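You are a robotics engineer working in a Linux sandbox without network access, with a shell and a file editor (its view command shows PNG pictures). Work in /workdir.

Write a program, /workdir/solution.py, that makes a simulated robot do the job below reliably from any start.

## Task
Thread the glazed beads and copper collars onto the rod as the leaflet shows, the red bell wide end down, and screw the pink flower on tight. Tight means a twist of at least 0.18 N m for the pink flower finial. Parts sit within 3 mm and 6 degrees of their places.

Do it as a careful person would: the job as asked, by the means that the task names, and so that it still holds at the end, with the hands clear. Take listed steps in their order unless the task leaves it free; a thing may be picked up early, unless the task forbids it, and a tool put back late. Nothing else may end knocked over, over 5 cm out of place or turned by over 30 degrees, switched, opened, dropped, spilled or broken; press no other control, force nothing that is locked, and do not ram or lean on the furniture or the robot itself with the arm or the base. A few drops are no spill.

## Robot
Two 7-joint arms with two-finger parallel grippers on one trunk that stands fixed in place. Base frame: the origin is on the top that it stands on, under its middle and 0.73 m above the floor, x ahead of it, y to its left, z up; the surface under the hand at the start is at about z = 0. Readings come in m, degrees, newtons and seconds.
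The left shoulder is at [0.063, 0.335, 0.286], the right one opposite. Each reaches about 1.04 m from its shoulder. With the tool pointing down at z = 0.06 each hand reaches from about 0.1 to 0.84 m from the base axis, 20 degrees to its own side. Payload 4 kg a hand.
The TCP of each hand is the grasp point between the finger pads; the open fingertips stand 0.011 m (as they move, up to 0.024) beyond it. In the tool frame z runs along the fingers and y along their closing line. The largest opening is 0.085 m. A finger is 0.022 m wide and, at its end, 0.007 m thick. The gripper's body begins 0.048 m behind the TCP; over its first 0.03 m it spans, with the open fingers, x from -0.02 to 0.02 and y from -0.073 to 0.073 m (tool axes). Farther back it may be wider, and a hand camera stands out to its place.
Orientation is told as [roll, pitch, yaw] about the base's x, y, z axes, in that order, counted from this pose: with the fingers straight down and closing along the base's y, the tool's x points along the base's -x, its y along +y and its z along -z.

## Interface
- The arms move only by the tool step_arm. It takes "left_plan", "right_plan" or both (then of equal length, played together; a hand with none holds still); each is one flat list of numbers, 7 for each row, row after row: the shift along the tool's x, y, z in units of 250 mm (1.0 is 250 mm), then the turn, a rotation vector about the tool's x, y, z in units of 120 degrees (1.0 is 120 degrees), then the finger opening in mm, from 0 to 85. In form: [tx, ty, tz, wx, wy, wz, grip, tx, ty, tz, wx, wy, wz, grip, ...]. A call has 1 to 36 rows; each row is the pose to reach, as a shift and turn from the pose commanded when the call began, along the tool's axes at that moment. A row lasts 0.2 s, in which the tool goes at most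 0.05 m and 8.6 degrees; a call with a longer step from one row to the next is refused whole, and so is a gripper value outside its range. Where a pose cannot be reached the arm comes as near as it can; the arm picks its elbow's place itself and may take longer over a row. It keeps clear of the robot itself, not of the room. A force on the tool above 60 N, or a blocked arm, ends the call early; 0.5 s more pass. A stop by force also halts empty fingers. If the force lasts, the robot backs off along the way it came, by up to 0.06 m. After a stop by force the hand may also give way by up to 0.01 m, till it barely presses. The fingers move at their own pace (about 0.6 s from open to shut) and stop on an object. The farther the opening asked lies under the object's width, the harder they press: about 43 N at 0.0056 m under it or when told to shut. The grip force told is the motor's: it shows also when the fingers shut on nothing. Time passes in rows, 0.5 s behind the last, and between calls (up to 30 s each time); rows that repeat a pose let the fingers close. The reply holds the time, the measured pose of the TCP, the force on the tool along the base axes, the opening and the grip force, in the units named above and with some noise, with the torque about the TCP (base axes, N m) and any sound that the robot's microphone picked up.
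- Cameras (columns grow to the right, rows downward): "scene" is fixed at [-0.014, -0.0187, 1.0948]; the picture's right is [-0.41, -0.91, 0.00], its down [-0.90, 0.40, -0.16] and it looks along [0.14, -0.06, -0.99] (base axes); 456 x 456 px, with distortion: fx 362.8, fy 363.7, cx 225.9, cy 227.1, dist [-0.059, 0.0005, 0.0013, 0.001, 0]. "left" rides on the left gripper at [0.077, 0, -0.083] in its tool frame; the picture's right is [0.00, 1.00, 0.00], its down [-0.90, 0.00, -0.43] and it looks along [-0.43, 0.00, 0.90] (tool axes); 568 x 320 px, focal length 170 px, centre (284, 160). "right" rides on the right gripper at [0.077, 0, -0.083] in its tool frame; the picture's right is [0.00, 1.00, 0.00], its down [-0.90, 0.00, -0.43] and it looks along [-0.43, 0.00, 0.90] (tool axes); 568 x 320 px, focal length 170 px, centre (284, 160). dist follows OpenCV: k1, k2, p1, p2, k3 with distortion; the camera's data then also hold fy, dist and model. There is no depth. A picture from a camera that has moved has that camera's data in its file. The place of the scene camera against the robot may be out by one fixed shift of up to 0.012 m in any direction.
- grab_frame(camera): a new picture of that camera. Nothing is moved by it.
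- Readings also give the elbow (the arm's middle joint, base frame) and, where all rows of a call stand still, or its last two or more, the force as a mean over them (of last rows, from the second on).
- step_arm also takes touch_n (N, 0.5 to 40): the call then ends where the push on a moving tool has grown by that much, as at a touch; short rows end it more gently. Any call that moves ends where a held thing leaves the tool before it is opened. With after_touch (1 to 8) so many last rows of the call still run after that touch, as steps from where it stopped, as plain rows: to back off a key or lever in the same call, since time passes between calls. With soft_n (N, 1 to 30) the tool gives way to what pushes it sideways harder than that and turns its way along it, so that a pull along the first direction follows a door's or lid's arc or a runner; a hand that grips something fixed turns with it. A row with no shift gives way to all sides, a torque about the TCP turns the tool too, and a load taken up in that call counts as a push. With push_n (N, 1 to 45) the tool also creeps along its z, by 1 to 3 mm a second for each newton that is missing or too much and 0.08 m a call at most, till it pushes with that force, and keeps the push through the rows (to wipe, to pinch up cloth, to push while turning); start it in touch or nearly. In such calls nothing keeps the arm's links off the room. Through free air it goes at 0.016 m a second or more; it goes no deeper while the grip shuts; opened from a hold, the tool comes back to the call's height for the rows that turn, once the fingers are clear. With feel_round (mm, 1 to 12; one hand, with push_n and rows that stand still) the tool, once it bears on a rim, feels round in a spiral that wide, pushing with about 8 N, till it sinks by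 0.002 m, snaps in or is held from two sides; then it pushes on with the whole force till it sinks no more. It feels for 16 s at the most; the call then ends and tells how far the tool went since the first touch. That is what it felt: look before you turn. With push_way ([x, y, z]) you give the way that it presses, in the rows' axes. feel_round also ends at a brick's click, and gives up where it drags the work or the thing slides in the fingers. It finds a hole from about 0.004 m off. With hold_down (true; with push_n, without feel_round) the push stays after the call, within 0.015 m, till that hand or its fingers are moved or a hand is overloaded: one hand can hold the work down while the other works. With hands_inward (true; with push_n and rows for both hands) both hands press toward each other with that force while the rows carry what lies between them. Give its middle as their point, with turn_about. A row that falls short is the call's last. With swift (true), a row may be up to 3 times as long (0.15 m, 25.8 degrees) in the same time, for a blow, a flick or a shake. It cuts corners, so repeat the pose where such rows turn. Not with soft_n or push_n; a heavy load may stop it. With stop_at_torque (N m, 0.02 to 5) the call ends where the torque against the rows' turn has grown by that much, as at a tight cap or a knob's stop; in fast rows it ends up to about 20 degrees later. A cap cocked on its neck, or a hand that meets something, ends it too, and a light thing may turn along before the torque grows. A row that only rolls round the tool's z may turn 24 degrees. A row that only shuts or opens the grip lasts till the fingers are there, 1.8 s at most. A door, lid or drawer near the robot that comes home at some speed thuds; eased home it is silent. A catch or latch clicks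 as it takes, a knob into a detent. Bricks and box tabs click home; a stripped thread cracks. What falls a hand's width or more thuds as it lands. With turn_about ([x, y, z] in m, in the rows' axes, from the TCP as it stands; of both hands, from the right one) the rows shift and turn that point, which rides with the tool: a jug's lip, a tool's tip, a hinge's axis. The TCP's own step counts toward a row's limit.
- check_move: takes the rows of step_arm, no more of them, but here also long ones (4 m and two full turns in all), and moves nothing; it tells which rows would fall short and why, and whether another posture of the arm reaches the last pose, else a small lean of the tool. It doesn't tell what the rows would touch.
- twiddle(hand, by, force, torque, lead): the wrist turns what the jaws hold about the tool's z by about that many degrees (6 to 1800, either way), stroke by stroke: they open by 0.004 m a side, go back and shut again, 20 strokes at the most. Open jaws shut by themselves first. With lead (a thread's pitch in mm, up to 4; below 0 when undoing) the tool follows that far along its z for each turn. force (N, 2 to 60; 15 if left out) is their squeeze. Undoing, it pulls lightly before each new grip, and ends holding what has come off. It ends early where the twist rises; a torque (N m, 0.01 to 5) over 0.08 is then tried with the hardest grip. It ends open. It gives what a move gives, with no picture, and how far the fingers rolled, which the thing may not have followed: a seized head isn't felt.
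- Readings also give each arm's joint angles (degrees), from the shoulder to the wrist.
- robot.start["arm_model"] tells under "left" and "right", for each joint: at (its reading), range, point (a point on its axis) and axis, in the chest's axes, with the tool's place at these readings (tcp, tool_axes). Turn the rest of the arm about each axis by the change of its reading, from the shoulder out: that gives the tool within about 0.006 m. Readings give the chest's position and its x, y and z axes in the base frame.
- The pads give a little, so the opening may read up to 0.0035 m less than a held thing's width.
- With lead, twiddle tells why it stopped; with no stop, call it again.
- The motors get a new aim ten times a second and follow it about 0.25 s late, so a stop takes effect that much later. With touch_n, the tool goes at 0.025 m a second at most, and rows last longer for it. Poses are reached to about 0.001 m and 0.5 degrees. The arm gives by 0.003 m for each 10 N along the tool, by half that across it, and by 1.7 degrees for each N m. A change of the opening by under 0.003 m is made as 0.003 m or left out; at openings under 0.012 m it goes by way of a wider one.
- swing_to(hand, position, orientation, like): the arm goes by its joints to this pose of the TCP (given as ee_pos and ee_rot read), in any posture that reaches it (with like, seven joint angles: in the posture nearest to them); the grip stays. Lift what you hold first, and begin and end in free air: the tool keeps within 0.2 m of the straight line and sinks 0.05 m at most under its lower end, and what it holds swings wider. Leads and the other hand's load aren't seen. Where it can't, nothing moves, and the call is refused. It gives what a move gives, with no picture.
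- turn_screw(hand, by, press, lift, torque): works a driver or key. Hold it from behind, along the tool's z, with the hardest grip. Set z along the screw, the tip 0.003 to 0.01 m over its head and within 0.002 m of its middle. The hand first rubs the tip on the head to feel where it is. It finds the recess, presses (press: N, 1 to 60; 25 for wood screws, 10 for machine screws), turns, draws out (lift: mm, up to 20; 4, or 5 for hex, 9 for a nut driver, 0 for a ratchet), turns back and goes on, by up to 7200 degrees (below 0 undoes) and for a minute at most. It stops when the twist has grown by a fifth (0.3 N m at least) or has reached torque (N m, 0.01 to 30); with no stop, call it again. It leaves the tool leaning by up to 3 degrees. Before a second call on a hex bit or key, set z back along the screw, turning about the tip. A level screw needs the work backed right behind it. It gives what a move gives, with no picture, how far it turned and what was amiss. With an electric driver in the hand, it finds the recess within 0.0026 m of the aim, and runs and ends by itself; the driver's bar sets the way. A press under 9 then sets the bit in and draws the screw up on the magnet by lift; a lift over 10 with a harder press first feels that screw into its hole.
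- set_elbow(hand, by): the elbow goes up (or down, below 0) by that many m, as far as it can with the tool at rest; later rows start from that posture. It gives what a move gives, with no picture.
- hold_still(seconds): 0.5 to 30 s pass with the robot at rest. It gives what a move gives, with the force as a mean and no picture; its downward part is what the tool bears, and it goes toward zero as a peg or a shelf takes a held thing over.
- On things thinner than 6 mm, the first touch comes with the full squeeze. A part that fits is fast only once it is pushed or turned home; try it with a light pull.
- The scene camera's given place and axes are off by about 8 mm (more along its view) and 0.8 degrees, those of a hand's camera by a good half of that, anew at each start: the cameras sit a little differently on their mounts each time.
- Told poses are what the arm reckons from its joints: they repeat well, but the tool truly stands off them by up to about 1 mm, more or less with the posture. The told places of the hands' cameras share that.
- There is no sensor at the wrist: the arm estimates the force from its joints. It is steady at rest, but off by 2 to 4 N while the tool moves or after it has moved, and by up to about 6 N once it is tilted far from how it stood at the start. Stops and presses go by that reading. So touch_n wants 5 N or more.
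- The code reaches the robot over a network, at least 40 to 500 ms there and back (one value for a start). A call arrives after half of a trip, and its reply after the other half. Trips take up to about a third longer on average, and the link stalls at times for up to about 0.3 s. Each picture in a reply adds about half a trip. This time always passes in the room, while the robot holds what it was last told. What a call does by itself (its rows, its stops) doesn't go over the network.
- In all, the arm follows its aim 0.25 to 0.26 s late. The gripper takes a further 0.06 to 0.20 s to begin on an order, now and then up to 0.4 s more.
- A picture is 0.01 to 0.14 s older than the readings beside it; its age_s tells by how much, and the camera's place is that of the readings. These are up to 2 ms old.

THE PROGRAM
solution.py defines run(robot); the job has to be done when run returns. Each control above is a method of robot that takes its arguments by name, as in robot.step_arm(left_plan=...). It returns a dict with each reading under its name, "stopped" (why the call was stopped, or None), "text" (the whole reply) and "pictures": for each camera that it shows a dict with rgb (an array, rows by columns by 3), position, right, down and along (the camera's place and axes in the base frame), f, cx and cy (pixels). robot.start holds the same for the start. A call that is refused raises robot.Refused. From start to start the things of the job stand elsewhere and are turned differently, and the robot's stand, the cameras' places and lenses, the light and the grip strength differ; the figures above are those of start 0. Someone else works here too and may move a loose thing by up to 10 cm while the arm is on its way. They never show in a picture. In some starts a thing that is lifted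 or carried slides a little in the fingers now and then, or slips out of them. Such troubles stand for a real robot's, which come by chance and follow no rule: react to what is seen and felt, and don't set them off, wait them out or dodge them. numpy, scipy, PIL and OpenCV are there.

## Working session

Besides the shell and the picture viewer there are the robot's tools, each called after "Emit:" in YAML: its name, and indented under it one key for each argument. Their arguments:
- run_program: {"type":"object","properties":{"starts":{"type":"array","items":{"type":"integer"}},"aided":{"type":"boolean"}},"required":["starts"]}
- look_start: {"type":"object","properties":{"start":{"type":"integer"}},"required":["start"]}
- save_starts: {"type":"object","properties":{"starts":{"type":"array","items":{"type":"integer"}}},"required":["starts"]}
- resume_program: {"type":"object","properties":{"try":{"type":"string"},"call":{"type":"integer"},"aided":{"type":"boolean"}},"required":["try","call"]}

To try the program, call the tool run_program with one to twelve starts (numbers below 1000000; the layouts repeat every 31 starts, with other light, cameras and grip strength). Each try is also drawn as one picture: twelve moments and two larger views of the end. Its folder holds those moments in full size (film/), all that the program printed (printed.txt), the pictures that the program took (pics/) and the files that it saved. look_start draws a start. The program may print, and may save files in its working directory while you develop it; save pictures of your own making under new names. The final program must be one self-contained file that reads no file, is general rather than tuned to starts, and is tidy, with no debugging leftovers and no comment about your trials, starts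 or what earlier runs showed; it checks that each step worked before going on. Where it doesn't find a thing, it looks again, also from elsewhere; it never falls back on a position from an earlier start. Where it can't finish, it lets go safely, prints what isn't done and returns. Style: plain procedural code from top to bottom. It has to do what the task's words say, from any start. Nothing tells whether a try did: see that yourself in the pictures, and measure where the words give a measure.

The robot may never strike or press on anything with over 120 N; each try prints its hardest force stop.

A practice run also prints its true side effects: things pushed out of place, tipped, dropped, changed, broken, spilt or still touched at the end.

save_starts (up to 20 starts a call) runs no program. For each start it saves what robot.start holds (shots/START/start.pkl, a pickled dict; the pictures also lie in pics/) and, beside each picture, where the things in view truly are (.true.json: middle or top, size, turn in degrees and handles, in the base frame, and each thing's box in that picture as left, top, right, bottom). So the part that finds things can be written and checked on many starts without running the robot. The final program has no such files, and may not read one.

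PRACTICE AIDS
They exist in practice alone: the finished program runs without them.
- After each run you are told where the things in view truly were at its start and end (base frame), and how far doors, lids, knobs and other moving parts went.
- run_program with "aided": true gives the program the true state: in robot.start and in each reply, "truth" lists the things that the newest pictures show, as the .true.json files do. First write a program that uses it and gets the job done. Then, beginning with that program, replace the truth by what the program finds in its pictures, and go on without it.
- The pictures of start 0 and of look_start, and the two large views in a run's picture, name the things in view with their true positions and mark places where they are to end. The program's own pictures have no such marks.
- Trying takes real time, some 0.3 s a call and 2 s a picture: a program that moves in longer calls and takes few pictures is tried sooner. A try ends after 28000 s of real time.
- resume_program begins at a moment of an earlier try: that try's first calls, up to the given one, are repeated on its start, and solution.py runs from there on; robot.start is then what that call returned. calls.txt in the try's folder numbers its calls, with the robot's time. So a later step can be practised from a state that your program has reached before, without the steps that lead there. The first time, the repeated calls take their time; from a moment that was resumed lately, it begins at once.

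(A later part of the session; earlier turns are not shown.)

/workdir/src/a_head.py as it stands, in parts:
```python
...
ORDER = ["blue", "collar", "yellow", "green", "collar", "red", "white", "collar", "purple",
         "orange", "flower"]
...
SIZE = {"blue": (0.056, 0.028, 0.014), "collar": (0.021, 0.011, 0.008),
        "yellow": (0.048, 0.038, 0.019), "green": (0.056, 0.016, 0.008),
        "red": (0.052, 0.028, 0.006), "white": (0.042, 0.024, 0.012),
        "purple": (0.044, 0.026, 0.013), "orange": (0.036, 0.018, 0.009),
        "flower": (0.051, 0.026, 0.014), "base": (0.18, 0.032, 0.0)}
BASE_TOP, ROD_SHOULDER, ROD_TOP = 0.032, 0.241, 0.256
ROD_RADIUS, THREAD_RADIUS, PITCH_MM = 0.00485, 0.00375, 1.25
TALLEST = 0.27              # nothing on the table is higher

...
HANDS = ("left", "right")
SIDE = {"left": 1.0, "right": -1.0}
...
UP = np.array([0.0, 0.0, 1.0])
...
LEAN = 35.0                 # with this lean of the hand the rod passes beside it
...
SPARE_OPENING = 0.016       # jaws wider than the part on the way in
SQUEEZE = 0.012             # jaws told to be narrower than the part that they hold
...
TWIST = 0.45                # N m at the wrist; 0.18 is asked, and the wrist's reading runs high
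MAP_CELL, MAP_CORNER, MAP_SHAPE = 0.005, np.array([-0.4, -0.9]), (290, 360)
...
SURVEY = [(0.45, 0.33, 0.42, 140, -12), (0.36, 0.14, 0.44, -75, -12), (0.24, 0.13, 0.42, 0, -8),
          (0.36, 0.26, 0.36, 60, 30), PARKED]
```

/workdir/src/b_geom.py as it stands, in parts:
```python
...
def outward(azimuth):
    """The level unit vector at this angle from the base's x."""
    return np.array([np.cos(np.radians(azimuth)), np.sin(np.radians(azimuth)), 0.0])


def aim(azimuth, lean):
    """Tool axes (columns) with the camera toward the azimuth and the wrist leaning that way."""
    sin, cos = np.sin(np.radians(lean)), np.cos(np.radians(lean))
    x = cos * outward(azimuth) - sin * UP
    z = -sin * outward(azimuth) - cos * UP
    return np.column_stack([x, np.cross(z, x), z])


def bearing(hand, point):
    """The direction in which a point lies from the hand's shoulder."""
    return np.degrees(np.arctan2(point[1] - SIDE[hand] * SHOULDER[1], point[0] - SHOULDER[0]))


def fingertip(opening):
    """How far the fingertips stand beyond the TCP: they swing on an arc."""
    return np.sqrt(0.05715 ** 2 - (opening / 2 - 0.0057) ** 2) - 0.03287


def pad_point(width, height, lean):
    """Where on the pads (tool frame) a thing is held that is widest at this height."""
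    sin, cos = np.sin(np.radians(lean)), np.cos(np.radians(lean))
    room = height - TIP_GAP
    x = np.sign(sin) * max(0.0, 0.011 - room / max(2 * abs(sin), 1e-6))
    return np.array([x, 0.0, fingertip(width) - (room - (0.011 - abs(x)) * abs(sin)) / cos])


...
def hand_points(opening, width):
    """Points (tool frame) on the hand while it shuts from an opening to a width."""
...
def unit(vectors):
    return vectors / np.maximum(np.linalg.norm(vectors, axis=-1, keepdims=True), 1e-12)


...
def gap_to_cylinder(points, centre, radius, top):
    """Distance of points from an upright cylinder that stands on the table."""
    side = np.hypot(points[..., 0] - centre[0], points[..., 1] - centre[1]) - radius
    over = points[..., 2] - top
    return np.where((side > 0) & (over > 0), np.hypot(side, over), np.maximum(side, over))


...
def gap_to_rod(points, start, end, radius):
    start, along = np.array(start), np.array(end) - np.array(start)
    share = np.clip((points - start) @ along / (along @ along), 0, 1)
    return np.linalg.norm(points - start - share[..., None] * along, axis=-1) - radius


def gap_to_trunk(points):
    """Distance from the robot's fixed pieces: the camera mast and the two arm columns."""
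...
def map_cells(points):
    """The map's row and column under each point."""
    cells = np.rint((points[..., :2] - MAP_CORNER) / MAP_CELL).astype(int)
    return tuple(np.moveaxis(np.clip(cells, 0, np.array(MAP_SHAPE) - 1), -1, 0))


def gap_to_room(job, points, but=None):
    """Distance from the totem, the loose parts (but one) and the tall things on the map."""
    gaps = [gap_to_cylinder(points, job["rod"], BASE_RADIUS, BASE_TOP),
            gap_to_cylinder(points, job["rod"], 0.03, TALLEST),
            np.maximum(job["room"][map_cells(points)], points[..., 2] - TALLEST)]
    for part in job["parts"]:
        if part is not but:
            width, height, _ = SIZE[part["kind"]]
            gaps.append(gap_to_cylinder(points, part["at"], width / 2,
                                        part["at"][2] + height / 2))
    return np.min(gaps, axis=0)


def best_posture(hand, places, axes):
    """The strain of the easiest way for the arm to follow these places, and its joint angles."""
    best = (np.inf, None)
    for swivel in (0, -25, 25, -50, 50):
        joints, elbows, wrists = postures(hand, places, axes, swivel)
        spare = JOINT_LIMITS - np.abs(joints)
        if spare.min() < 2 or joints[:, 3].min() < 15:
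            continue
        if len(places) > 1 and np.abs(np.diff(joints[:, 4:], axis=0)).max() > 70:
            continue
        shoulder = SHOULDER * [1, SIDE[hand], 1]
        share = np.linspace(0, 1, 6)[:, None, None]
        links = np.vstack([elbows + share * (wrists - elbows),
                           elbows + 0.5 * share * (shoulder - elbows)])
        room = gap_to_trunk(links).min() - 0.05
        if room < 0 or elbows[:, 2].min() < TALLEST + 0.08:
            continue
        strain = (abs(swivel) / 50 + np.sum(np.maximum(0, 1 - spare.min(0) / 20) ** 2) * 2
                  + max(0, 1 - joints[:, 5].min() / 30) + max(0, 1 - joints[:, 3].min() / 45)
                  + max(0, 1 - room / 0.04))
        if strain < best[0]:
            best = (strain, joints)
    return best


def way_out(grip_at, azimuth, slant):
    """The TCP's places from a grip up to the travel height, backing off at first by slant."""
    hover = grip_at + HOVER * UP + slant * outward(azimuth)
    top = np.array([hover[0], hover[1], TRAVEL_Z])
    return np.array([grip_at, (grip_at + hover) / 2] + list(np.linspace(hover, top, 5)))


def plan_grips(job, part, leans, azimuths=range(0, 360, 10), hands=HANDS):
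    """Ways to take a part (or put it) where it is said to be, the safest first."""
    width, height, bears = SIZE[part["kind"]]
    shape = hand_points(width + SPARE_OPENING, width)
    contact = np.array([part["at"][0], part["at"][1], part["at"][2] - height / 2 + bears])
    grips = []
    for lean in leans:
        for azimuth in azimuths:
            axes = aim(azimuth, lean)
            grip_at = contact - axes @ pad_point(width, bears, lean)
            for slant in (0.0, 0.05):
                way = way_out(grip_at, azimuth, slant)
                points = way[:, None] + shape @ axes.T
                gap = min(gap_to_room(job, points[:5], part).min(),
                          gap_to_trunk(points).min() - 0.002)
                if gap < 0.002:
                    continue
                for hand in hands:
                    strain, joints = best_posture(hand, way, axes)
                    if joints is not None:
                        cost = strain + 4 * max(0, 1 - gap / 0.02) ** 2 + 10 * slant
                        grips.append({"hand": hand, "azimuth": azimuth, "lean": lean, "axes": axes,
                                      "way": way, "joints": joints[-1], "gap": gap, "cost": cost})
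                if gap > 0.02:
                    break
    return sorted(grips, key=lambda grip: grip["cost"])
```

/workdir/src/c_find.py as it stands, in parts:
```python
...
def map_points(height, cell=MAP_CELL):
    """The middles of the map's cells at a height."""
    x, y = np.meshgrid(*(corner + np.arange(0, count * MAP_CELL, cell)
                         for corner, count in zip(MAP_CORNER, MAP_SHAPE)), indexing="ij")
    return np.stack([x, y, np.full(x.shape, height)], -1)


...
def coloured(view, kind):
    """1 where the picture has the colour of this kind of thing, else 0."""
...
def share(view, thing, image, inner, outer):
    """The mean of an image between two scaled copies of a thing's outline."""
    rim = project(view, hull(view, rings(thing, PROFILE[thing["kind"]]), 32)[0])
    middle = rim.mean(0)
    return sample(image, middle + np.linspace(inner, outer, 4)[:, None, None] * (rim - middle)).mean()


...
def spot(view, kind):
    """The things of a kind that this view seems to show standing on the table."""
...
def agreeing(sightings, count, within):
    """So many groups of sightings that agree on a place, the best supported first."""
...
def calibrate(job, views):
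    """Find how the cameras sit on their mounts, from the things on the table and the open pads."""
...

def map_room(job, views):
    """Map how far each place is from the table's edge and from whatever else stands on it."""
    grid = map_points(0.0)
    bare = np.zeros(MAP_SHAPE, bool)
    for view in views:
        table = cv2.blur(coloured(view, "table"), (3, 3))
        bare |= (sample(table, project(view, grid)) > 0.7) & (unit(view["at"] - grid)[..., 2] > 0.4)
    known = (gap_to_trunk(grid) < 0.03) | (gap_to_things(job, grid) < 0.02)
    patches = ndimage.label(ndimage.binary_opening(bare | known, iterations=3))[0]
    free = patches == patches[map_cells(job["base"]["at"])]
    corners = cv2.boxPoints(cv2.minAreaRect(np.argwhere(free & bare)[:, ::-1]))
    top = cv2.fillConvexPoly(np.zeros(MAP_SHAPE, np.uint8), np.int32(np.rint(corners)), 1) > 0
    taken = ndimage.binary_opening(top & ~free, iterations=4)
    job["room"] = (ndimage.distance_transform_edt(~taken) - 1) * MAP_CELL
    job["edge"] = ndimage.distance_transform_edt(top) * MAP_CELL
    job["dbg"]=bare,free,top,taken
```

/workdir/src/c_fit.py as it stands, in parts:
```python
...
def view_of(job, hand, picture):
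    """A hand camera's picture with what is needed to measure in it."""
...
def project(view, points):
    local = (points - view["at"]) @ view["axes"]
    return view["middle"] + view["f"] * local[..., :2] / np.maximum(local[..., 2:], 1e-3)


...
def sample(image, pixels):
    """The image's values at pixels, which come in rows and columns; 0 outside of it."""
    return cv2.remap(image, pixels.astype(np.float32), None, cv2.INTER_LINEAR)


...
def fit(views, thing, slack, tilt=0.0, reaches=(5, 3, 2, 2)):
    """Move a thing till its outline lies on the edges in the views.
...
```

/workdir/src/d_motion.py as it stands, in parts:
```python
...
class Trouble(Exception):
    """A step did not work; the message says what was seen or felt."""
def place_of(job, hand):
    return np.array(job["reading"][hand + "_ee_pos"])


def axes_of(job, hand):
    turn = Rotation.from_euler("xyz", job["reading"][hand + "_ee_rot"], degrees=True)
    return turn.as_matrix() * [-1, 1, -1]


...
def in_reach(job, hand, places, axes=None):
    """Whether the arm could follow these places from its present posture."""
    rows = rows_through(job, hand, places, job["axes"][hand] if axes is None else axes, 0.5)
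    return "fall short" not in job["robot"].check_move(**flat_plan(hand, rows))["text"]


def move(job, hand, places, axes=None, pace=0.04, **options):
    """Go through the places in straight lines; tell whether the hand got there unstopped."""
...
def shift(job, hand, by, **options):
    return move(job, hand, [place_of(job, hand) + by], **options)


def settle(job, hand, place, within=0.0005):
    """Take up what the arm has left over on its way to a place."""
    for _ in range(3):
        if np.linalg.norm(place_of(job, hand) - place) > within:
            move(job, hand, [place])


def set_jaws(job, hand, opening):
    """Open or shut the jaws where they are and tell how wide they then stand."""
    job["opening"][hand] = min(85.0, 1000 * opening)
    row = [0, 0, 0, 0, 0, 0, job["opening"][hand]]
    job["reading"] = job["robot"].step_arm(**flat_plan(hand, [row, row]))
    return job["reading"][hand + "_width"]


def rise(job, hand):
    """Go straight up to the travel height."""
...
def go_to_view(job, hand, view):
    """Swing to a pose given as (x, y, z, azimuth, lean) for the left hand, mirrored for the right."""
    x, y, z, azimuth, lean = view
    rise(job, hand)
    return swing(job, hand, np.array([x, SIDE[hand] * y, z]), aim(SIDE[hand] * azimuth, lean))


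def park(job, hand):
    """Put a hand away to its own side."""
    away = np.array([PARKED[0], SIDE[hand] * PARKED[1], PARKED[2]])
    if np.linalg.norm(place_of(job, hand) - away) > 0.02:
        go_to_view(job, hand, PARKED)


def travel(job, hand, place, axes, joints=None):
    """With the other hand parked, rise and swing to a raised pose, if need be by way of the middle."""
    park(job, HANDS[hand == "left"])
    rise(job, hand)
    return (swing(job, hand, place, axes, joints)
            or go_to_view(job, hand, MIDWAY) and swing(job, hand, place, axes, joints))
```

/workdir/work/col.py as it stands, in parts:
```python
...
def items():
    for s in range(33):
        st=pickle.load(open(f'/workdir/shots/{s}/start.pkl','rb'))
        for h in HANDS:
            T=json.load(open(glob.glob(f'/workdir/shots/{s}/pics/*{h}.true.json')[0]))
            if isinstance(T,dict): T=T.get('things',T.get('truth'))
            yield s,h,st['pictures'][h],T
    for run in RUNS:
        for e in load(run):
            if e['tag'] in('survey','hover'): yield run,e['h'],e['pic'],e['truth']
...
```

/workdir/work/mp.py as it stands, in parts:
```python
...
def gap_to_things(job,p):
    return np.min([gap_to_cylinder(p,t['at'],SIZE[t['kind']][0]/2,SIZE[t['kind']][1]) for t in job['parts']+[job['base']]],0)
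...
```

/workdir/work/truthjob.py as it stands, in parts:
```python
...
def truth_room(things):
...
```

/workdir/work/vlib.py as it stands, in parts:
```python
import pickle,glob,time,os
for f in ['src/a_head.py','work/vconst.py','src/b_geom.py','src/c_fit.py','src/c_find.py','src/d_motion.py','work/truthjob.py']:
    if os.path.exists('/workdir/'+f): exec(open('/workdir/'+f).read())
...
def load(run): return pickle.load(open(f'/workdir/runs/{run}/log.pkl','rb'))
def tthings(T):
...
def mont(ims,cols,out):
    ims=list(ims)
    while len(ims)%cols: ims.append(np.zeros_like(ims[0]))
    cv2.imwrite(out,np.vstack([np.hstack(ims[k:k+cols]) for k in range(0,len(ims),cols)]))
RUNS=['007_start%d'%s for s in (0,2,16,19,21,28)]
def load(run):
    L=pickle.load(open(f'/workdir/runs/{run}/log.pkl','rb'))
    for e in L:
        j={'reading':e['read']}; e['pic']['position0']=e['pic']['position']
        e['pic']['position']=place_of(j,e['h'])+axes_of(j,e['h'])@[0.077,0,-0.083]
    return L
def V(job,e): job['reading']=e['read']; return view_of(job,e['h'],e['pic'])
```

```bash
cd /workdir; python - <<'E'
import re
p='src/b_geom.py'; s=open(p).read()
a=s.index('def bearing('); b=s.index('def fingertip(')
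s=s[:a]+s[b:]
a=s.index('def gap_to_room('); b=s.index('def best_posture(')
s=s[:a]+'''def gap_to_things(job, points, but=None):
    """Distance from the loose parts and from the totem, leaving out one of them."""
    gaps = [np.ones(points.shape[:-1])]
    for thing in job["parts"] + [job["base"]]:
        if thing is not but:
            width, height, _ = SIZE[thing["kind"]]
            gaps.append(gap_to_cylinder(points, thing["at"], width / 2, thing["at"][2] + height / 2))
            if thing is job["base"]:
                gaps.append(gap_to_cylinder(points, thing["at"], 0.03, TALLEST))
    return np.min(gaps, axis=0)


def gap_to_room(job, points, but=None):
    """Distance from all that stands on the table: the kit, what is on the map, and the trunk."""
    return np.min([gap_to_things(job, points, but), gap_to_trunk(points) - 0.002,
                   np.maximum(job["room"][map_cells(points)], points[..., 2] - TALLEST)], axis=0)


'''+s[b:]
a=s.index('def plan_grips(')
s=s[:a]+'''def plan_grips(job, part, leans, hands=HANDS, slants=(0.0, 0.05), but=None):
    """Ways to take a part (or put it) where it is said to be, the safest first."""
    width, height, bears = SIZE[part["kind"]]
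    shape = hand_points(width + SPARE_OPENING, width)
    contact = part["at"] + (bears - height / 2) * UP
    grips = []
    for lean in leans:
        for azimuth in range(0, 360, 10):
            axes = aim(azimuth, lean)
            grip_at = contact - axes @ pad_point(width, bears, lean)
            for slant in slants:
                way = way_out(grip_at, azimuth, slant)
                gap = gap_to_room(job, way[:, None] + shape @ axes.T, but or part).min()
                if gap < 0.002:
                    continue
                for hand in hands:
                    strain, joints = best_posture(hand, way, axes)
                    if joints is not None:
                        cost = strain + 4 * max(0, 1 - gap / 0.02) ** 2 + 10 * slant
                        grips.append({"hand": hand, "azimuth": azimuth, "lean": lean, "axes": axes,
                                      "way": way, "joints": joints[-1], "gap": gap, "cost": cost})
                if gap > 0.02:
                    break
    return sorted(grips, key=lambda grip: grip["cost"])
'''
open(p,'w').write(s)

p='src/c_find.py'; s=open(p).read()
a=s.index('def map_room(')
s=s[:a]+'''def locate(job, views, kind, count):
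    """Up to so many things of a kind, each fitted to all the views that show it."""
    sightings = [one for view in views for one in spot(view, kind)
                 if kind == "base" or not behind_stack(job, view, one["at"])]
    things = []
    for group in agreeing(sightings, count, 0.012):
        thing = {"kind": kind, "at": np.median([one["at"] for one in group], axis=0), "up": UP}
        things.append(fit([one["view"] for one in group], thing, (0.005, 0.005, 0.0)))
    return things


def behind_stack(job, view, place):
    """Whether the line of sight to a place runs through the beads on the rod."""
    stack = job["base"]["at"] * [1, 1, 0] + np.arange(BASE_TOP, stack_top(job), 0.01)[:, None] * UP
    return bool(np.any(gap_to_rod(stack, view["at"], place, 0.02) < 0))


def stack_top(job):
    return BASE_TOP + sum(SIZE[kind][1] for kind in ORDER[:job["done"]])


def map_room(job, views):
    """Map how far each place is from the table's edge and from whatever else stands on it."""
    grid = map_points(0.0)
    votes = sum((sample(cv2.blur(coloured(view, "bare"), (3, 3)), project(view, grid)) > 0.8)
                & (unit(view["at"] - grid)[..., 2] > 0.4) for view in views)
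    known = (gap_to_trunk(grid) < 0.03) | (gap_to_things(job, grid) < 0.02)
    patches = ndimage.label(ndimage.binary_opening((votes > 0) | known, iterations=3))[0]
    free = patches == patches[map_cells(job["base"]["at"])]
    certain = np.argwhere(ndimage.binary_opening(free & (votes > 1), iterations=3))
    corners = np.int32(np.rint(cv2.boxPoints(cv2.minAreaRect(certain[:, ::-1]))))
    top = cv2.fillConvexPoly(np.zeros(MAP_SHAPE, np.uint8), corners, 1) > 0
    beyond = ndimage.distance_transform_edt(~top) * MAP_CELL > 0.12
    taken = ndimage.binary_opening(top & ~free, iterations=4) | beyond
    job["room"] = (ndimage.distance_transform_edt(~taken) - 1) * MAP_CELL
    job["edge"] = ndimage.distance_transform_edt(top) * MAP_CELL
'''
open(p,'w').write(s)
E
cat > src/e_task.py <<'E'


# ---------------------------------------------------------------- looking round

def look(job, hand):
    return view_of(job, hand, job["robot"].grab_frame(camera=hand)["pictures"][hand])


def look_round(job, poses):
    """Pictures from these poses, taken by each hand in turn; an empty hand opens wide for them."""
    views = []
    for hand in HANDS:
        rise(job, hand)
    for hand in HANDS:
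        park(job, HANDS[hand == "left"])
        if not job["held"] or job["held"]["hand"] != hand:
            set_jaws(job, hand, 0.085)
            views += [look(job, hand) for pose in poses if go_to_view(job, hand, pose)]
    return views


def survey(job):
    """Find the base, the loose parts and the free room; look from more places if any is missing."""
    wanted = ORDER[job["done"] + bool(job["held"]):]
    views = []
    for poses in (SURVEY, SEARCH):
        views += look_round(job, poses)
        if not job["calibrated"]:
            views = calibrate(job, views)
        bases = locate(job, views, "base", 1)
        if bases:
            job["base"] = bases[0]
            job["parts"] = [part for kind in sorted(set(wanted))
                            for part in locate(job, views, kind, wanted.count(kind))]
            map_room(job, views)
            job["calibrated"] = True
            if len(job["parts"]) == len(wanted):
                return
    if not bases:
        raise Trouble("the base with the rod is not to be seen")


def resembles(view, thing):
    """Whether outline and colour bear out a near thing; in shade the white bead has no colour."""
    kind = thing["kind"]
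    if kind == "white":
        return thing["match"] > 0.4
    return thing["match"] > 0.25 and share(view, thing, coloured(view, kind), 0.4, 0.85) > 0.25


# ---------------------------------------------------------------- taking and putting down

def come_over(job, grips):
    """Bring a hand to the top of the first of these ways that its arm can follow."""
    for grip in grips[:12:2]:
        hand, way = grip["hand"], grip["way"]
        there = travel(job, hand, way[-1], grip["axes"], grip["joints"])
        check_hold(job)
        if there and in_reach(job, hand, way[[2, 0, 2, -1]]):
            return grip
    raise Trouble("no clear way for a hand")


def check_hold(job):
    """Make sure that the part is still between the fingers."""
    held = job["held"]
    if held and job["reading"][held["hand"] + "_width"] < SIZE[held["kind"]][0] - SQUEEZE + 0.002:
        job["held"] = None
        raise Trouble("it is not in the fingers")


def foot_of(job):
    """The middle of the held part's underside."""
    hand = job["held"]["hand"]
    return place_of(job, hand) + axes_of(job, hand) @ job["held"]["foot"]


def place_for(job, foot):
    """Where the TCP has to be for the held part's underside to be there."""
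    return foot - job["axes"][job["held"]["hand"]] @ job["held"]["foot"]


def carry(job, foot, **options):
    """Move the held part's underside to a place; tell whether it got there unstopped."""
    there = move(job, job["held"]["hand"], [place_for(job, foot)], **options)
    check_hold(job)
    return there


def see_held(job, view, drops):
    """The held part as it best fits the picture, if it has slid down by about one of the drops."""
    kind = job["held"]["kind"]
    middle = foot_of(job) + (job["held"]["seems"] + SIZE[kind][1] / 2) * UP
    fits = [fit([view], {"kind": kind, "at": middle - drop * UP, "up": UP}, (0.0003, 0.0003, 0.005))
            for drop in drops]
    best = max(fits, key=lambda thing: thing["match"]
               * (0.3 + share(view, thing, coloured(view, kind), 0.4, 0.95)))
    return best, (best["at"] - middle)[2]


def follow_slide(job, view):
    """Note how far the part has slid in the fingers."""
    seen, slid = see_held(job, view, np.arange(-0.005, 0.021, 0.005))
    if not resembles(view, seen):
        raise Trouble("it no longer sits as it was taken")
    if abs(slid) > 0.0012:
        job["held"]["foot"] = job["held"]["foot"] + view["tool"].T @ (slid * UP)


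def take(job, part, grips):
    """Grip a loose part after a close look at it, and lift it."""
    kind, (width, height, _) = part["kind"], SIZE[part["kind"]]
    grip = come_over(job, grips)
    hand, way = grip["hand"], grip["way"]
    job["opening"][hand] = 1000 * (width + SPARE_OPENING)
    if not move(job, hand, [way[2]]):
        raise Trouble("the hand was stopped above it")
    view = look(job, hand)
    seen = fit([view], part, (0.01, 0.01, 0.0), reaches=(8, 5, 3, 2, 2))
    if not resembles(view, seen) or np.linalg.norm(seen["at"] - part["at"]) > 0.007:
        raise Trouble("it is not where it was seen")
    grip_at = way[0] + seen["at"] - part["at"]
    if not move(job, hand, [grip_at + 0.003 * UP], touch_n=8):
        raise Trouble("the fingers met something on the way to it")
    settle(job, hand, grip_at)
    set_jaws(job, hand, width - SQUEEZE)
    foot = axes_of(job, hand).T @ (seen["at"] - height / 2 * UP - place_of(job, hand))
    job["held"] = {"kind": kind, "hand": hand, "lean": grip["lean"], "foot": foot * [1, 0, 1],
                   "seems": 0.0}
    job["parts"] = [other for other in job["parts"] if other is not part]
    check_hold(job)
    view = look(job, hand)
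    seen, job["held"]["seems"] = see_held(job, view, [0.0])
    if not resembles(view, seen):
        job["held"] = None
        set_jaws(job, hand, width + SPARE_OPENING)
        raise Trouble("the grip on it does not look right")
    move(job, hand, way[[2, -1]], pace=0.03)
    check_hold(job)


def let_go(job, way):
    """Open the fingers and back off from the part, as the way leads."""
    hand, width = job["held"]["hand"], SIZE[job["held"]["kind"]][0]
    job["held"] = None
    set_jaws(job, hand, width + SPARE_OPENING)
    shift(job, hand, way[2] - way[0], pace=0.02)


def put_down(job):
    """Stand the held part on a free spot, where it is easy to take for its step."""
    held, height = job["held"], SIZE[job["held"]["kind"]][1]
    spots = map_points(height / 2, 0.04).reshape(-1, 3)
    room = np.minimum(gap_to_room(job, spots), job["edge"][map_cells(spots)])
    handy = np.linalg.norm(spots[:, :2] - [0.42, SIDE[held["hand"]] * 0.2], axis=1)
    for spot_at in spots[np.argsort(0.2 * handy - np.minimum(room, 0.1))[:12]]:
        part = {"kind": held["kind"], "at": spot_at, "up": UP}
        grips = plan_grips(job, part, [held["lean"]], [held["hand"]], slants=[0.0])
        if easy(grips) and easy(plan_grips(job, part, [lean_for(held["kind"])])):
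            break
    else:
        raise Trouble("there is no free spot to stand it on")
    grip = come_over(job, grips)
    carry(job, spot_at * [1, 1, 0] + 0.04 * UP, pace=0.03)
    carry(job, spot_at * [1, 1, 0] - 0.004 * UP, touch_n=7)
    let_go(job, grip["way"])
    job["parts"].append(part)
    return part


def easy(grips):
    return bool(grips) and grips[0]["cost"] < 3.0


def lean_for(kind):
    return 0.0 if kind == "flower" else LEAN


def fetch(job, kind):
    """Get a part into a hand, held as its step needs; from a tight corner it goes by a free spot."""
    options = [(part, plan_grips(job, part, [lean_for(kind)]))
               for part in job["parts"] if part["kind"] == kind]
    if not options:
        raise Trouble("it is not to be seen")
    part, grips = min(options, key=lambda option: option[1][0]["cost"] if option[1] else np.inf)
    if not easy(grips):
        others = plan_grips(job, part, (-20, 0, 20, 35, 42))
        if others and (not grips or others[0]["cost"] < grips[0]["cost"] - 1):
            take(job, part, others)
            part = put_down(job)
            grips = plan_grips(job, part, [lean_for(kind)])
    take(job, part, grips)


# ---------------------------------------------------------------- building

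def next_on_stack(job):
    """The next step's part, where it is to end."""
    kind = ORDER[job["done"]]
    return {"kind": kind, "up": UP,
            "at": job["base"]["at"] * [1, 1, 0] + (stack_top(job) + SIZE[kind][1] / 2) * UP}


def plan_at_rod(job, lean, hands):
    return plan_grips(job, next_on_stack(job), [lean], hands, [lean / LEAN * 0.05], job["base"])


def find_tip(job):
    """Hold the part over the rod and measure the rod's tip with that same hand's camera."""
    hand = job["held"]["hand"]
    over = job["base"]["at"] * [1, 1, 0] + (ROD_TOP + 0.035) * UP
    views = []
    for aside in (0.045, -0.045, 0.0):
        carry(job, over + aside * job["axes"][hand][:, 1], pace=0.03)
        views.append(look(job, hand))
    base = dict(job["base"], bare=max(stack_top(job) + 0.004, 0.15))
    base = fit(views, base, (0.005, 0.005, 0.0), reaches=(6, 4, 3))
    base = fit(views, base, (0.003, 0.003, 0.0), tilt=1.0, reaches=(3, 2, 2))
    tip = base["at"] + (ROD_TOP - BASE_TOP / 2) * base["up"]
    if base["match"] < 0.4 or np.linalg.norm((tip - over)[:2]) > 0.008:
        raise Trouble("the rod is not where it was seen")
    follow_slide(job, views[-1])
    return tip


def force_on(job, hand):
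    return np.array(job["reading"][hand + "_force"])


def enter(job, tip, azimuth):
    """Feel for the rod with the part's hole; give the force that was read just above the rod."""
    hand = job["held"]["hand"]
    for along, aside in FEEL:
        above = tip + (along * outward(azimuth) + aside * outward(azimuth + 90)) / 1000
        carry(job, above + 0.012 * UP, touch_n=8)
        settle(job, hand, place_for(job, above + 0.012 * UP))
        carry(job, above + 0.004 * UP, touch_n=8)
        free = force_on(job, hand)
        if carry(job, above - 0.009 * UP, touch_n=7):
            return free
        follow_slide(job, look(job, hand))
        if foot_of(job)[2] < ROD_TOP - 0.0035:
            return free
        carry(job, foot_of(job) + 0.008 * UP)
    raise Trouble("its hole does not find the rod")


def slide_home(job, free):
    """Guide the bead down the rod till it rests on the stack, giving way where the rod pushes."""
    hand = job["held"]["hand"]
    for push in (7, 12, 15, 15, 15):
        carry(job, foot_of(job) * [1, 1, 0] + (stack_top(job) - 0.004) * UP, touch_n=push)
        if foot_of(job)[2] > stack_top(job) + 0.002:
            follow_slide(job, look(job, hand))
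        if foot_of(job)[2] < stack_top(job) + 0.003:
            return
        aside = np.clip((force_on(job, hand) - free) / 2000, -0.002, 0.002) * [1, 1, 0]
        carry(job, foot_of(job) + aside + 0.001 * UP)
    raise Trouble("it sticks on the rod")


def screw_tight(job):
    """Turn the flower down its thread till the twist stops it twice in a row."""
    hand, start = job["held"]["hand"], foot_of(job)[2] - place_of(job, job["held"]["hand"])[2]
    job["held"], stops = None, 0
    for _ in range(8):
        job["reading"] = job["robot"].twiddle(hand=hand, by=60 if stops else 1500, force=20,
                                              torque=TWIST, lead=PITCH_MM)
        stops = stops + 1 if "twist" in (job["reading"]["stopped"] or "") else 0
        if stops == 2:
            break
    job["axes"][hand] = axes_of(job, hand)
    job["opening"][hand] = 1000 * (SIZE["flower"][0] + SPARE_OPENING)
    height = start + place_of(job, hand)[2]
    rise(job, hand)
    if stops < 2 or height > stack_top(job) + 0.003:
        raise Trouble("it does not come tight on the beads")


def put_on(job):
    """Bring the held part over the rod and onto the stack."""
    held = job["held"]
    grip = come_over(job, plan_at_rod(job, held["lean"], [held["hand"]]))
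    free = enter(job, find_tip(job), grip["azimuth"])
    if held["kind"] == "flower":
        screw_tight(job)
        return view_stack(job)
    slide_home(job, free)
    let_go(job, grip["way"])
    return look(job, held["hand"])


def view_stack(job):
    """A picture of the top of the stack, from close by."""
    grip = come_over(job, plan_at_rod(job, LEAN, HANDS))
    job["opening"][grip["hand"]] = 85.0
    move(job, grip["hand"], [grip["way"][2]])
    return look(job, grip["hand"])


def is_on_stack(job, view):
    """Whether the view shows the next step's part at its place."""
    part = next_on_stack(job)
    seen = fit([view], part, (0.002, 0.002, 0.004))
    return resembles(view, seen) and np.linalg.norm(seen["at"] - part["at"]) < 0.005


def recover(job):
    """After trouble: empty the hands, look over everything again, and look at the stack."""
    if job["held"]:
        rise(job, job["held"]["hand"])
    job["reading"] = job["robot"].hold_still(seconds=2)
    survey(job)
    if job["held"]:
        put_down(job)
    return view_stack(job)


def add_part(job):
    """Do the next step, trying again after whatever goes wrong; tell whether it is done."""
    kind, astray = ORDER[job["done"]], False
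    for _ in range(TRIES):
        try:
            if astray and is_on_stack(job, recover(job)) and kind != "flower":
                return True
            fetch(job, kind)
            if is_on_stack(job, put_on(job)):
                return True
            raise Trouble("it does not show at its place")
        except Trouble as trouble:
            print(f"step {job['done'] + 1}, {kind}: {trouble}")
            astray = True
    return False


def stand_clear(job):
    """Let go of whatever is held, low over the table if that can be done, and park both hands."""
    try:
        if job["held"]:
            put_down(job)
        for hand in HANDS:
            rise(job, hand)
        for hand in HANDS:
            park(job, hand)
    except Trouble as trouble:
        print(f"clearing the hands: {trouble}")


def run(robot):
    job = {"robot": robot, "reading": robot.start, "held": None, "done": 0, "calibrated": False,
           "opening": {hand: 85.0 for hand in HANDS}, "mount": {hand: np.zeros(6) for hand in HANDS}}
    job["axes"] = {hand: axes_of(job, hand) for hand in HANDS}
    try:
        survey(job)
        while job["done"] < len(ORDER) and add_part(job):
            job["done"] += 1
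    except Trouble as trouble:
        print(trouble)
    stand_clear(job)
    if job["done"] < len(ORDER):
        print("Not done:", ", ".join(ORDER[job["done"]:]))
    else:
        print("The totem is built and the flower is tight.")
E
cat >> src/a_head.py <<'E'
SEARCH = [(0.62, 0.42, 0.38, 150, -15), (0.60, 0.08, 0.38, 120, -15), (0.20, 0.20, 0.40, 20, 10),
          (0.20, 0.50, 0.40, -20, -10), (0.45, 0.45, 0.40, -140, 10)]

# Offsets in mm (toward the camera, to its side) at which a hole feels for the rod.
FEEL = [(0, 0), (-2.5, 0), (2.5, 0), (0, 2.5), (0, -2.5), (-5, 0), (5, 0)]
TRIES = 6                   # for each step
E
cat > work/devwrap.py <<'E'


# ======== development wrapper
import pickle, sys, time, traceback
LOG = []
np.set_printoptions(precision=4, suppress=True, linewidth=200)
def _say(job, hand, *a):
    r = job['reading']; print('%.0f' % r['clock'], *a, '|', hand[0], r[hand+'_ee_pos'], r[hand+'_force'], r[hand+'_width'], np.int32(r[hand+'_joint angles']), str(r['stopped'] or '')[:70], r.get('heard') or '')
def look(job, hand):
    r = job['robot'].grab_frame(camera=hand)
    f = sys._getframe(1)
    while f.f_code.co_name.startswith('<'): f = f.f_back
    rd = {k: v for k, v in job['reading'].items() if k not in ('pictures', 'truth', 'text')}
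    tag = f.f_code.co_name
    LOG.append(dict(h=hand, tag=tag, pic=r['pictures'][hand], truth=r.get('truth', []), read=rd, kind=ORDER[min(job['done'], 10)],
                    state=pickle.loads(pickle.dumps({k: job.get(k) for k in ('held', 'done', 'mount', 'base', 'parts')}))))
    job['truth'] = r.get('truth', [])
    if tag != 'look_round': _say(job, hand, 'pic', len(LOG) - 1, tag)
    return view_of(job, hand, r['pictures'][hand])
def _true(job, kind, at):
    c = [o for o in job.get('truth', []) if {'flower': 'finial'}.get(kind, kind) in o['name'].split() and 'jar' not in o['name']]
    return min(c, key=lambda o: np.linalg.norm((np.array(o['centre']) - at)[:2]) + 0.3 * abs(o['centre'][2] - at[2])) if c else None
def _wrap(name, after):
    f = globals()[name]
    def g(job, *a, **k):
        t = time.process_time(); r = f(job, *a, **k); after(job, r, a, k, time.process_time() - t); return r
    globals()[name] = g
def _tip(job, r, a, k, t):
    b = _true(job, 'base', r); h = job['held']; mid = foot_of(job) + SIZE[h['kind']][1] / 2 * UP; o = _true(job, h['kind'], mid)
    if b and o:
        A = job['axes'][h['hand']]; B = np.array([unit(A[:, 0] * [1, 1, 0]), A[:, 1], UP])
        e1 = B @ ((r - b['centre']) * [1, 1, 0]); e2 = B @ (mid - o['centre'])
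        print('   ERR', h['kind'], h['hand'], 'rod', (1000 * e1[:2]).round(1), 'held', (1000 * e2).round(1), 'net', (1000 * (e1 - e2)[:2]).round(1), 'tilt', o['tilt'])
    else: print('   tip', r)
_wrap('find_tip', _tip)
_wrap('survey', lambda job, r, a, k, t: print('SURVEY %.0f cpu %.0f pic %d' % (job['reading']['clock'], t, len(LOG)), 'base', job['base']['at'][:2], [(p['kind'], *p['at'].round(3).tolist()) for p in job['parts']]))
_wrap('come_over', lambda job, r, a, k, t: _say(job, r['hand'], 'over az %d lean %d gap %.3f cost %.1f' % (r['azimuth'], r['lean'], r['gap'], r['cost'])))
_wrap('move', lambda job, r, a, k, t: None if r else _say(job, a[0], '  short of', np.array(a[1][-1]), k, 'foot %.4f top %.4f' % (foot_of(job)[2], stack_top(job)) if job['held'] else ''))
_wrap('swing', lambda job, r, a, k, t: None if r else _say(job, a[0], '  swing failed', a[1]))
_wrap('see_held', lambda job, r, a, k, t: print('   held slid %.1f match %.2f' % (1000 * r[1], r[0]['match'])))
_wrap('is_on_stack', lambda job, r, a, k, t: print('STACK', ORDER[job['done']], r, (lambda o: o and (o['centre'], o['tilt']))(_true(job, ORDER[job['done']], next_on_stack(job)['at']))))
_run = run
def run(robot):
    tw = robot.twiddle
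    def twiddle(**k):
        r = tw(**k); _say({'reading': r}, k['hand'], 'twiddle', r.get('fingers rolled'), r[k['hand'] + '_torque']); return r
    class R:
        def __getattr__(s, n): return twiddle if n == 'twiddle' else getattr(robot, n)
    try: _run(R())
    except Exception: print(traceback.format_exc())
    finally:
        for e in LOG: e['pic'] = dict(e['pic'], rgb=cv2.imencode('.png', np.asarray(e['pic']['rgb']))[1])
        pickle.dump(LOG, open('log.pkl', 'wb'))
        print('.' * 1500)
E
cat > work/build.sh <<'E'
cd /workdir; cat src/a_head.py src/b_geom.py src/c_fit.py src/c_find.py src/d_motion.py src/e_task.py > solution.py
[ "$1" = dev ] && cat work/devwrap.py >> solution.py
python -c "import ast;ast.parse(open('solution.py').read())"; python -m pyflakes solution.py 2>/dev/null; wc -l solution.py
E
sed -i "s#'src/d_motion.py','work/truthjob.py'#'src/d_motion.py','src/e_task.py','work/truthjob.py'#; s#        j={'reading':e\['read'\]}; e#        if e['pic']['rgb'].ndim<3: e['pic']['rgb']=cv2.imdecode(e['pic']['rgb'],1)\n        j={'reading':e['read']}; e#" work/vlib.py
cat > work/q.py <<'E'
exec(open('/workdir/work/vlib.py').read())
for h in HANDS:
    for x,y,z,az,l in SEARCH: print(h,best_posture(h,np.array([[x,SIDE[h]*y,z]]),aim(SIDE[h]*az,l)))
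ims=[]
for run in RUNS:
    job={'mount':{h:np.zeros(6) for h in HANDS},'done':0,'held':None,'calibrated':False}
    L=[e for e in load(run) if e['tag']=='survey']; TT=[o for e in L for o in e['truth']]; T=tthings(TT)
    def look_round(job,poses): return [V(job,e) for e in L] if poses is SURVEY else print('SEARCH') or []
    t=time.time(); survey(job); t1=time.time()
    err=[min(np.linalg.norm(p['at']-t['at']) for t in T if t['kind']==p['kind']) for p in job['parts']+[job['base']]]
    c=[(lambda g:g[0]['cost'] if g else 99)(plan_grips(job,p,[lean_for(p['kind'])])) for p in job['parts']]
    print(run,'%.1f %.1f'%(t1-t,time.time()-t1),len(job['parts']),'%.1f'%(1000*max(err)),np.array(c),[[(g['azimuth'],round(g['cost'],1)) for g in plan_at_rod(job,l,[h])[:1]] for l in (35,0) for h in HANDS])
    im=np.zeros(MAP_SHAPE+(3,),np.uint8); im[job['edge']>0]=(60,90,0); im[job['room']<0,2]=200
    tr=truth_room(TT)<0; im[tr^ndimage.binary_erosion(tr)]=(255,255,0)
    for t in T: c=map_cells(t['at']); cv2.circle(im,(int(c[1]),int(c[0])),int(SIZE[t['kind']][0]/0.01),(255,255,255),1)
    ims.append(im[::-1,::-1])
mont(ims,3,'/workdir/work/a.png')
E
python work/q.py
```

```text
left (inf, None)
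left (inf, None)
left (np.float64(0.003992793627609437), array([[ 30.37, -12.82,   0.  , 101.27,  -7.76,  97.89, -51.01]]))
left (np.float64(0.0), array([[-64.59, -14.52,   0.  , 102.44,  -9.96,  91.12,  84.31]]))
left (np.float64(0.0), array([[-13.76,   6.12,   0.  ,  83.81,   4.46,  81.11, 153.42]]))
right (inf, None)
right (inf, None)
right (np.float64(0.003992793627609437), array([[ 30.37, -12.82,   0.  , 101.27,  -7.76,  97.89, -51.01]]))
right (np.float64(0.0), array([[-64.59, -14.52,   0.  , 102.44,  -9.96,  91.12,  84.31]]))
right (np.float64(0.0), array([[-13.76,   6.12,   0.  ,  83.81,   4.46,  81.11, 153.42]]))
007_start0 7.3 1.9 11 0.7 [0.   0.   0.41 0.67 0.32 0.   0.   0.   0.   0.   1.28] [[(60, np.float64(0.5))], [(300, np.float64(0.5))], [(0, np.float64(0.3))], [(0, np.float64(1.0))]]
007_start2 7.8 1.9 11 1.9 [0.24 1.76 0.81 0.06 2.18 0.   0.   0.4  0.   0.   0.  ] [[(50, np.float64(0.5))], [(170, np.float64(0.5))], [(0, np.float64(0.6))], [(0, np.float64(0.0))]]
007_start16 7.2 2.0 11 2.0 [0.   0.   0.   1.94 0.   0.14 0.   0.   0.   0.03 1.43] [[(50, np.float64(0.5))], [(170, np.float64(0.5))], [(0, np.float64(0.6))], [(0, np.float64(0.0))]]
007_start19 7.3 2.0 11 1.5 [0.02 1.41 0.   0.56 0.18 0.   0.5  0.   0.   0.   0.  ] [[(40, np.float64(0.5))], [(140, np.float64(0.5))], [(0, np.float64(0.0))], [(0, np.float64(0.2))]]
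007_start21 7.4 1.9 11 2.3 [0.26 0.97 0.09 3.45 0.1  0.   2.76 0.   0.   0.16 0.46] [[(50, np.float64(0.5))], [(170, np.float64(0.5))], [(0, np.float64(0.6))], [(0, np.float64(0.0))]]
007_start28 7.4 1.9 11 1.4 [ 1.99  0.    0.23  0.3   0.    0.    0.    0.05 99.    0.    0.01] [[(60, np.float64(0.5))], [(330, np.float64(0.5))], [(0, np.float64(0.0))], [(0, np.float64(1.1))]]
```

View /workdir/work/a.png

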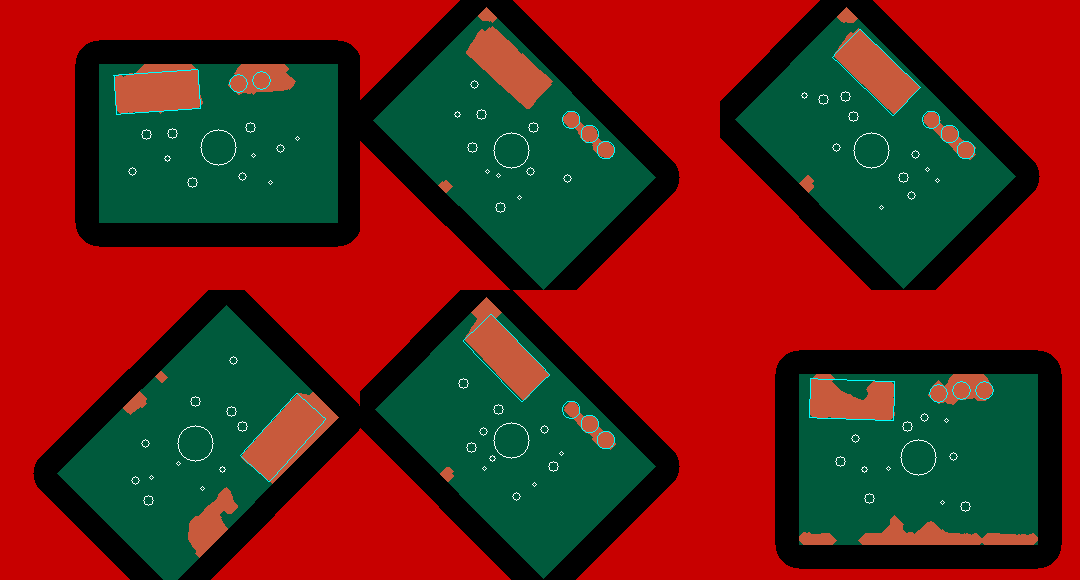

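```bash
cd /workdir; python - <<'E'
import json,glob,collections
c=collections.Counter()
for f in glob.glob('shots/*/pics/*.true.json'):
    d=json.load(open(f))
    d=d if isinstance(d,list) else d.get('things',d)
    for o in d: c[o['name'],str(o.get('size'))[:0]]+=1
print(c)
E
cat > work/q.py <<'E'
exec(open('/workdir/work/vlib.py').read())
ims=[]
for s in range(31):
    st=pickle.load(open(f'/workdir/shots/{s}/start.pkl','rb')); p=st['pictures']['scene']
    g=map_points(0.0,0.01); l=(g-p['position'])@np.column_stack([p['right'],p['down'],p['along']]); u=l[...,:2]/l[...,2:]
    r2=(u**2).sum(-1,keepdims=True); u=u*(1+p['dist'][0]*r2)
    im=sample(np.asarray(p['rgb']),u*p['f']+[p['cx'],p['cy']])[::-1,::-1,::-1].copy(); cv2.putText(im,str(s),(2,12),0,.45,(255,0,255),1); ims.append(im)
mont(ims,8,'/workdir/work/a.png')
E
python work/q.py
```

```text
Counter({('copper collar', ''): 288, ('glaze jar', ''): 264, ('blue fluted bead', ''): 99, ('yellow round bead', ''): 99, ('red bell bead', ''): 99, ('white grooved bead', ''): 99, ('pink flower finial', ''): 99, ('totem base', ''): 99, ('green flat bead', ''): 96, ('orange small bead', ''): 96, ('totem leaflet', ''): 96, ('purple barrel bead', ''): 90})
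```

View /workdir/work/a.png

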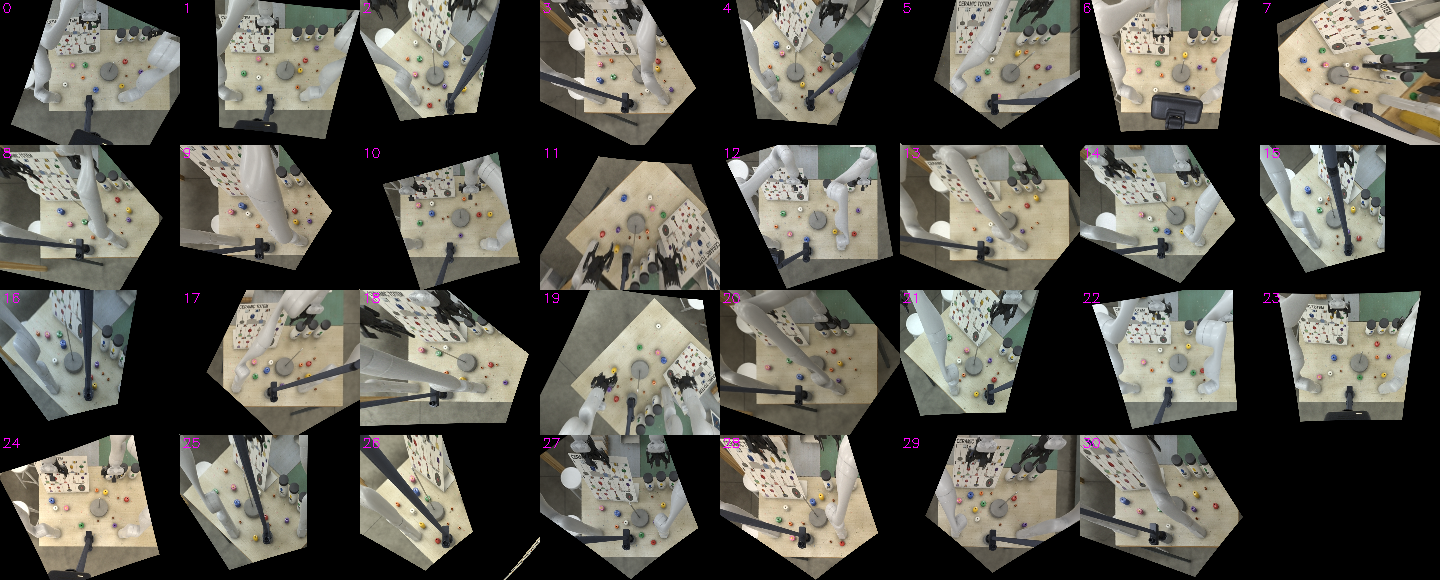

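```bash
cd /workdir; python - <<'E'
p='src/c_find.py'; s=open(p).read()
a=s.index('def map_room(')
s=s[:a]+'''def inside_table(pose, points):
    """How far points are inside the edge of a table top at (x, y, turn)."""
    axes = np.array([outward(pose[2]), outward(pose[2] + 90)])
    return np.min(TABLE / 2 - np.abs((points - [pose[0], pose[1], 0]) @ axes.T), axis=-1)


def map_room(job, views):
    """Map how far each place is from the table's edge and from whatever else stands on it."""
    grid = map_points(0.0)
    votes = sum((sample(cv2.blur(coloured(view, "bare"), (3, 3)), project(view, grid)) > 0.8)
                & (unit(view["at"] - grid)[..., 2] > 0.4) for view in views)
    known = (gap_to_trunk(grid) < 0.03) | (gap_to_things(job, grid) < 0.02)
    patches = ndimage.label(ndimage.binary_opening((votes > 0) | known, iterations=3))[0]
    free = patches == patches[map_cells(job["base"]["at"])]
    bare = grid[free & (votes > 1)][::3]
    tables = [least_squares(lambda pose: np.minimum(inside_table(pose, bare), 0),
                            [*bare.mean(0)[:2], turn], loss="cauchy", f_scale=0.005,
                            x_scale=[0.01, 0.01, 1]) for turn in range(0, 180, 30)]
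    job["edge"] = inside_table(min(tables, key=lambda table: table.cost).x, grid)
    taken = ndimage.binary_opening((job["edge"] > 0) & ~free, iterations=5) | (job["edge"] < -0.12)
    job["room"] = (ndimage.distance_transform_edt(~taken) - 1.5) * MAP_CELL
'''
open(p,'w').write(s)
p='src/a_head.py'; s=open(p).read()
s=s.replace('TALLEST = 0.27 ','TABLE = np.array([0.8, 1.2])\nTALLEST = 0.27 ')
a=s.index('SEARCH = ['); b=s.index('\n# Offsets in mm')
s=s[:a]+'''SEARCH = [(0.55, 0.50, 0.38, 170, 0), (0.55, 0.05, 0.38, 140, 5), (0.20, 0.20, 0.40, 20, 10),
          (0.20, 0.50, 0.40, -20, -10), (0.45, 0.45, 0.40, -140, 10)]
'''+s[b:]
open(p,'w').write(s)
E
cat > work/sv.py <<'E'
exec(open('/workdir/work/vlib.py').read())
import sys
ims=[]
for run in sys.argv[1:] or RUNS:
    job={'mount':{h:np.zeros(6) for h in HANDS},'done':0,'held':None,'calibrated':False}
    L=[e for e in load(run) if e['tag'] in('survey','look_round')][:10]; TT=[o for e in L for o in e['truth']]; T=tthings(TT)
    def look_round(job,poses): return [V(job,e) for e in L] if poses is SURVEY else print('SEARCH') or []
    t=time.time(); survey(job); t1=time.time()
    err=[min([np.linalg.norm(p['at']-t['at']) for t in T if t['kind']==p['kind']]+[1]) for p in job['parts']+[job['base']]]
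    c=[(lambda g:g[0]['cost'] if g else 99)(plan_grips(job,p,[lean_for(p['kind'])])) for p in job['parts']]
    print(run,'%.1f'%(t1-t),len(job['parts']),'%.1f'%(1000*max(err)),np.array(c).round(1))
    im=np.zeros(MAP_SHAPE+(3,),np.uint8); im[job['edge']>0]=(60,90,0); im[job['room']<0,2]=200
    tr=truth_room(TT)<0; im[tr^ndimage.binary_erosion(tr)]=(255,255,0)
    for t in job['parts']+[job['base']]: c=map_cells(t['at']); cv2.circle(im,(int(c[1]),int(c[0])),int(SIZE[t['kind']][0]/0.01),(255,255,255),1)
    im=im[::-1,::-1].copy(); cv2.putText(im,run,(2,12),0,.45,(255,255,255),1); ims.append(im)
mont(ims,4 if len(ims)>6 else 3,'/workdir/work/a.png')
E
python work/sv.py; python - <<'E'
exec(open('/workdir/work/vlib.py').read())
for x,y,z,az,l in SEARCH: print(best_posture('left',np.array([[x,y,z]]),aim(az,l)))
E
sh work/build.sh dev
```

```text
007_start0 7.5 11 0.7 [0.  0.  0.4 0.7 0.3 0.  0.  0.  0.  0.  1.3]
007_start2 7.8 11 1.9 [0.2 1.8 0.8 0.1 2.2 0.  0.  0.4 0.  0.  0. ]
007_start16 7.1 11 2.0 [0.  0.  0.  1.9 0.  0.2 0.  0.  0.  0.  1.4]
007_start19 7.2 11 1.5 [0.  1.4 0.  0.8 0.2 0.  0.5 0.  0.  0.  0. ]
007_start21 7.5 11 2.3 [0.3 1.  0.1 3.4 0.1 0.  2.8 0.  0.  0.2 0.5]
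007_start28 7.5 11 1.4 [2.  0.  0.3 0.3 0.  0.  0.  0.1 2.6 0.  0. ]
(np.float64(0.0), array([[ -19.13,   29.39,    0.  ,   53.87,    0.  ,   96.74, -150.87]]))
(np.float64(0.5411576567288078), array([[  44.06,   35.38,   35.77,   48.5 ,  -22.07,   96.23, -157.87]]))
(np.float64(0.003992793627609437), array([[ 30.37, -12.82,   0.  , 101.27,  -7.76,  97.89, -51.01]]))
(np.float64(0.0), array([[-64.59, -14.52,   0.  , 102.44,  -9.96,  91.12,  84.31]]))
(np.float64(0.0), array([[-13.76,   6.12,   0.  ,  83.81,   4.46,  81.11, 153.42]]))
1127 solution.py
```

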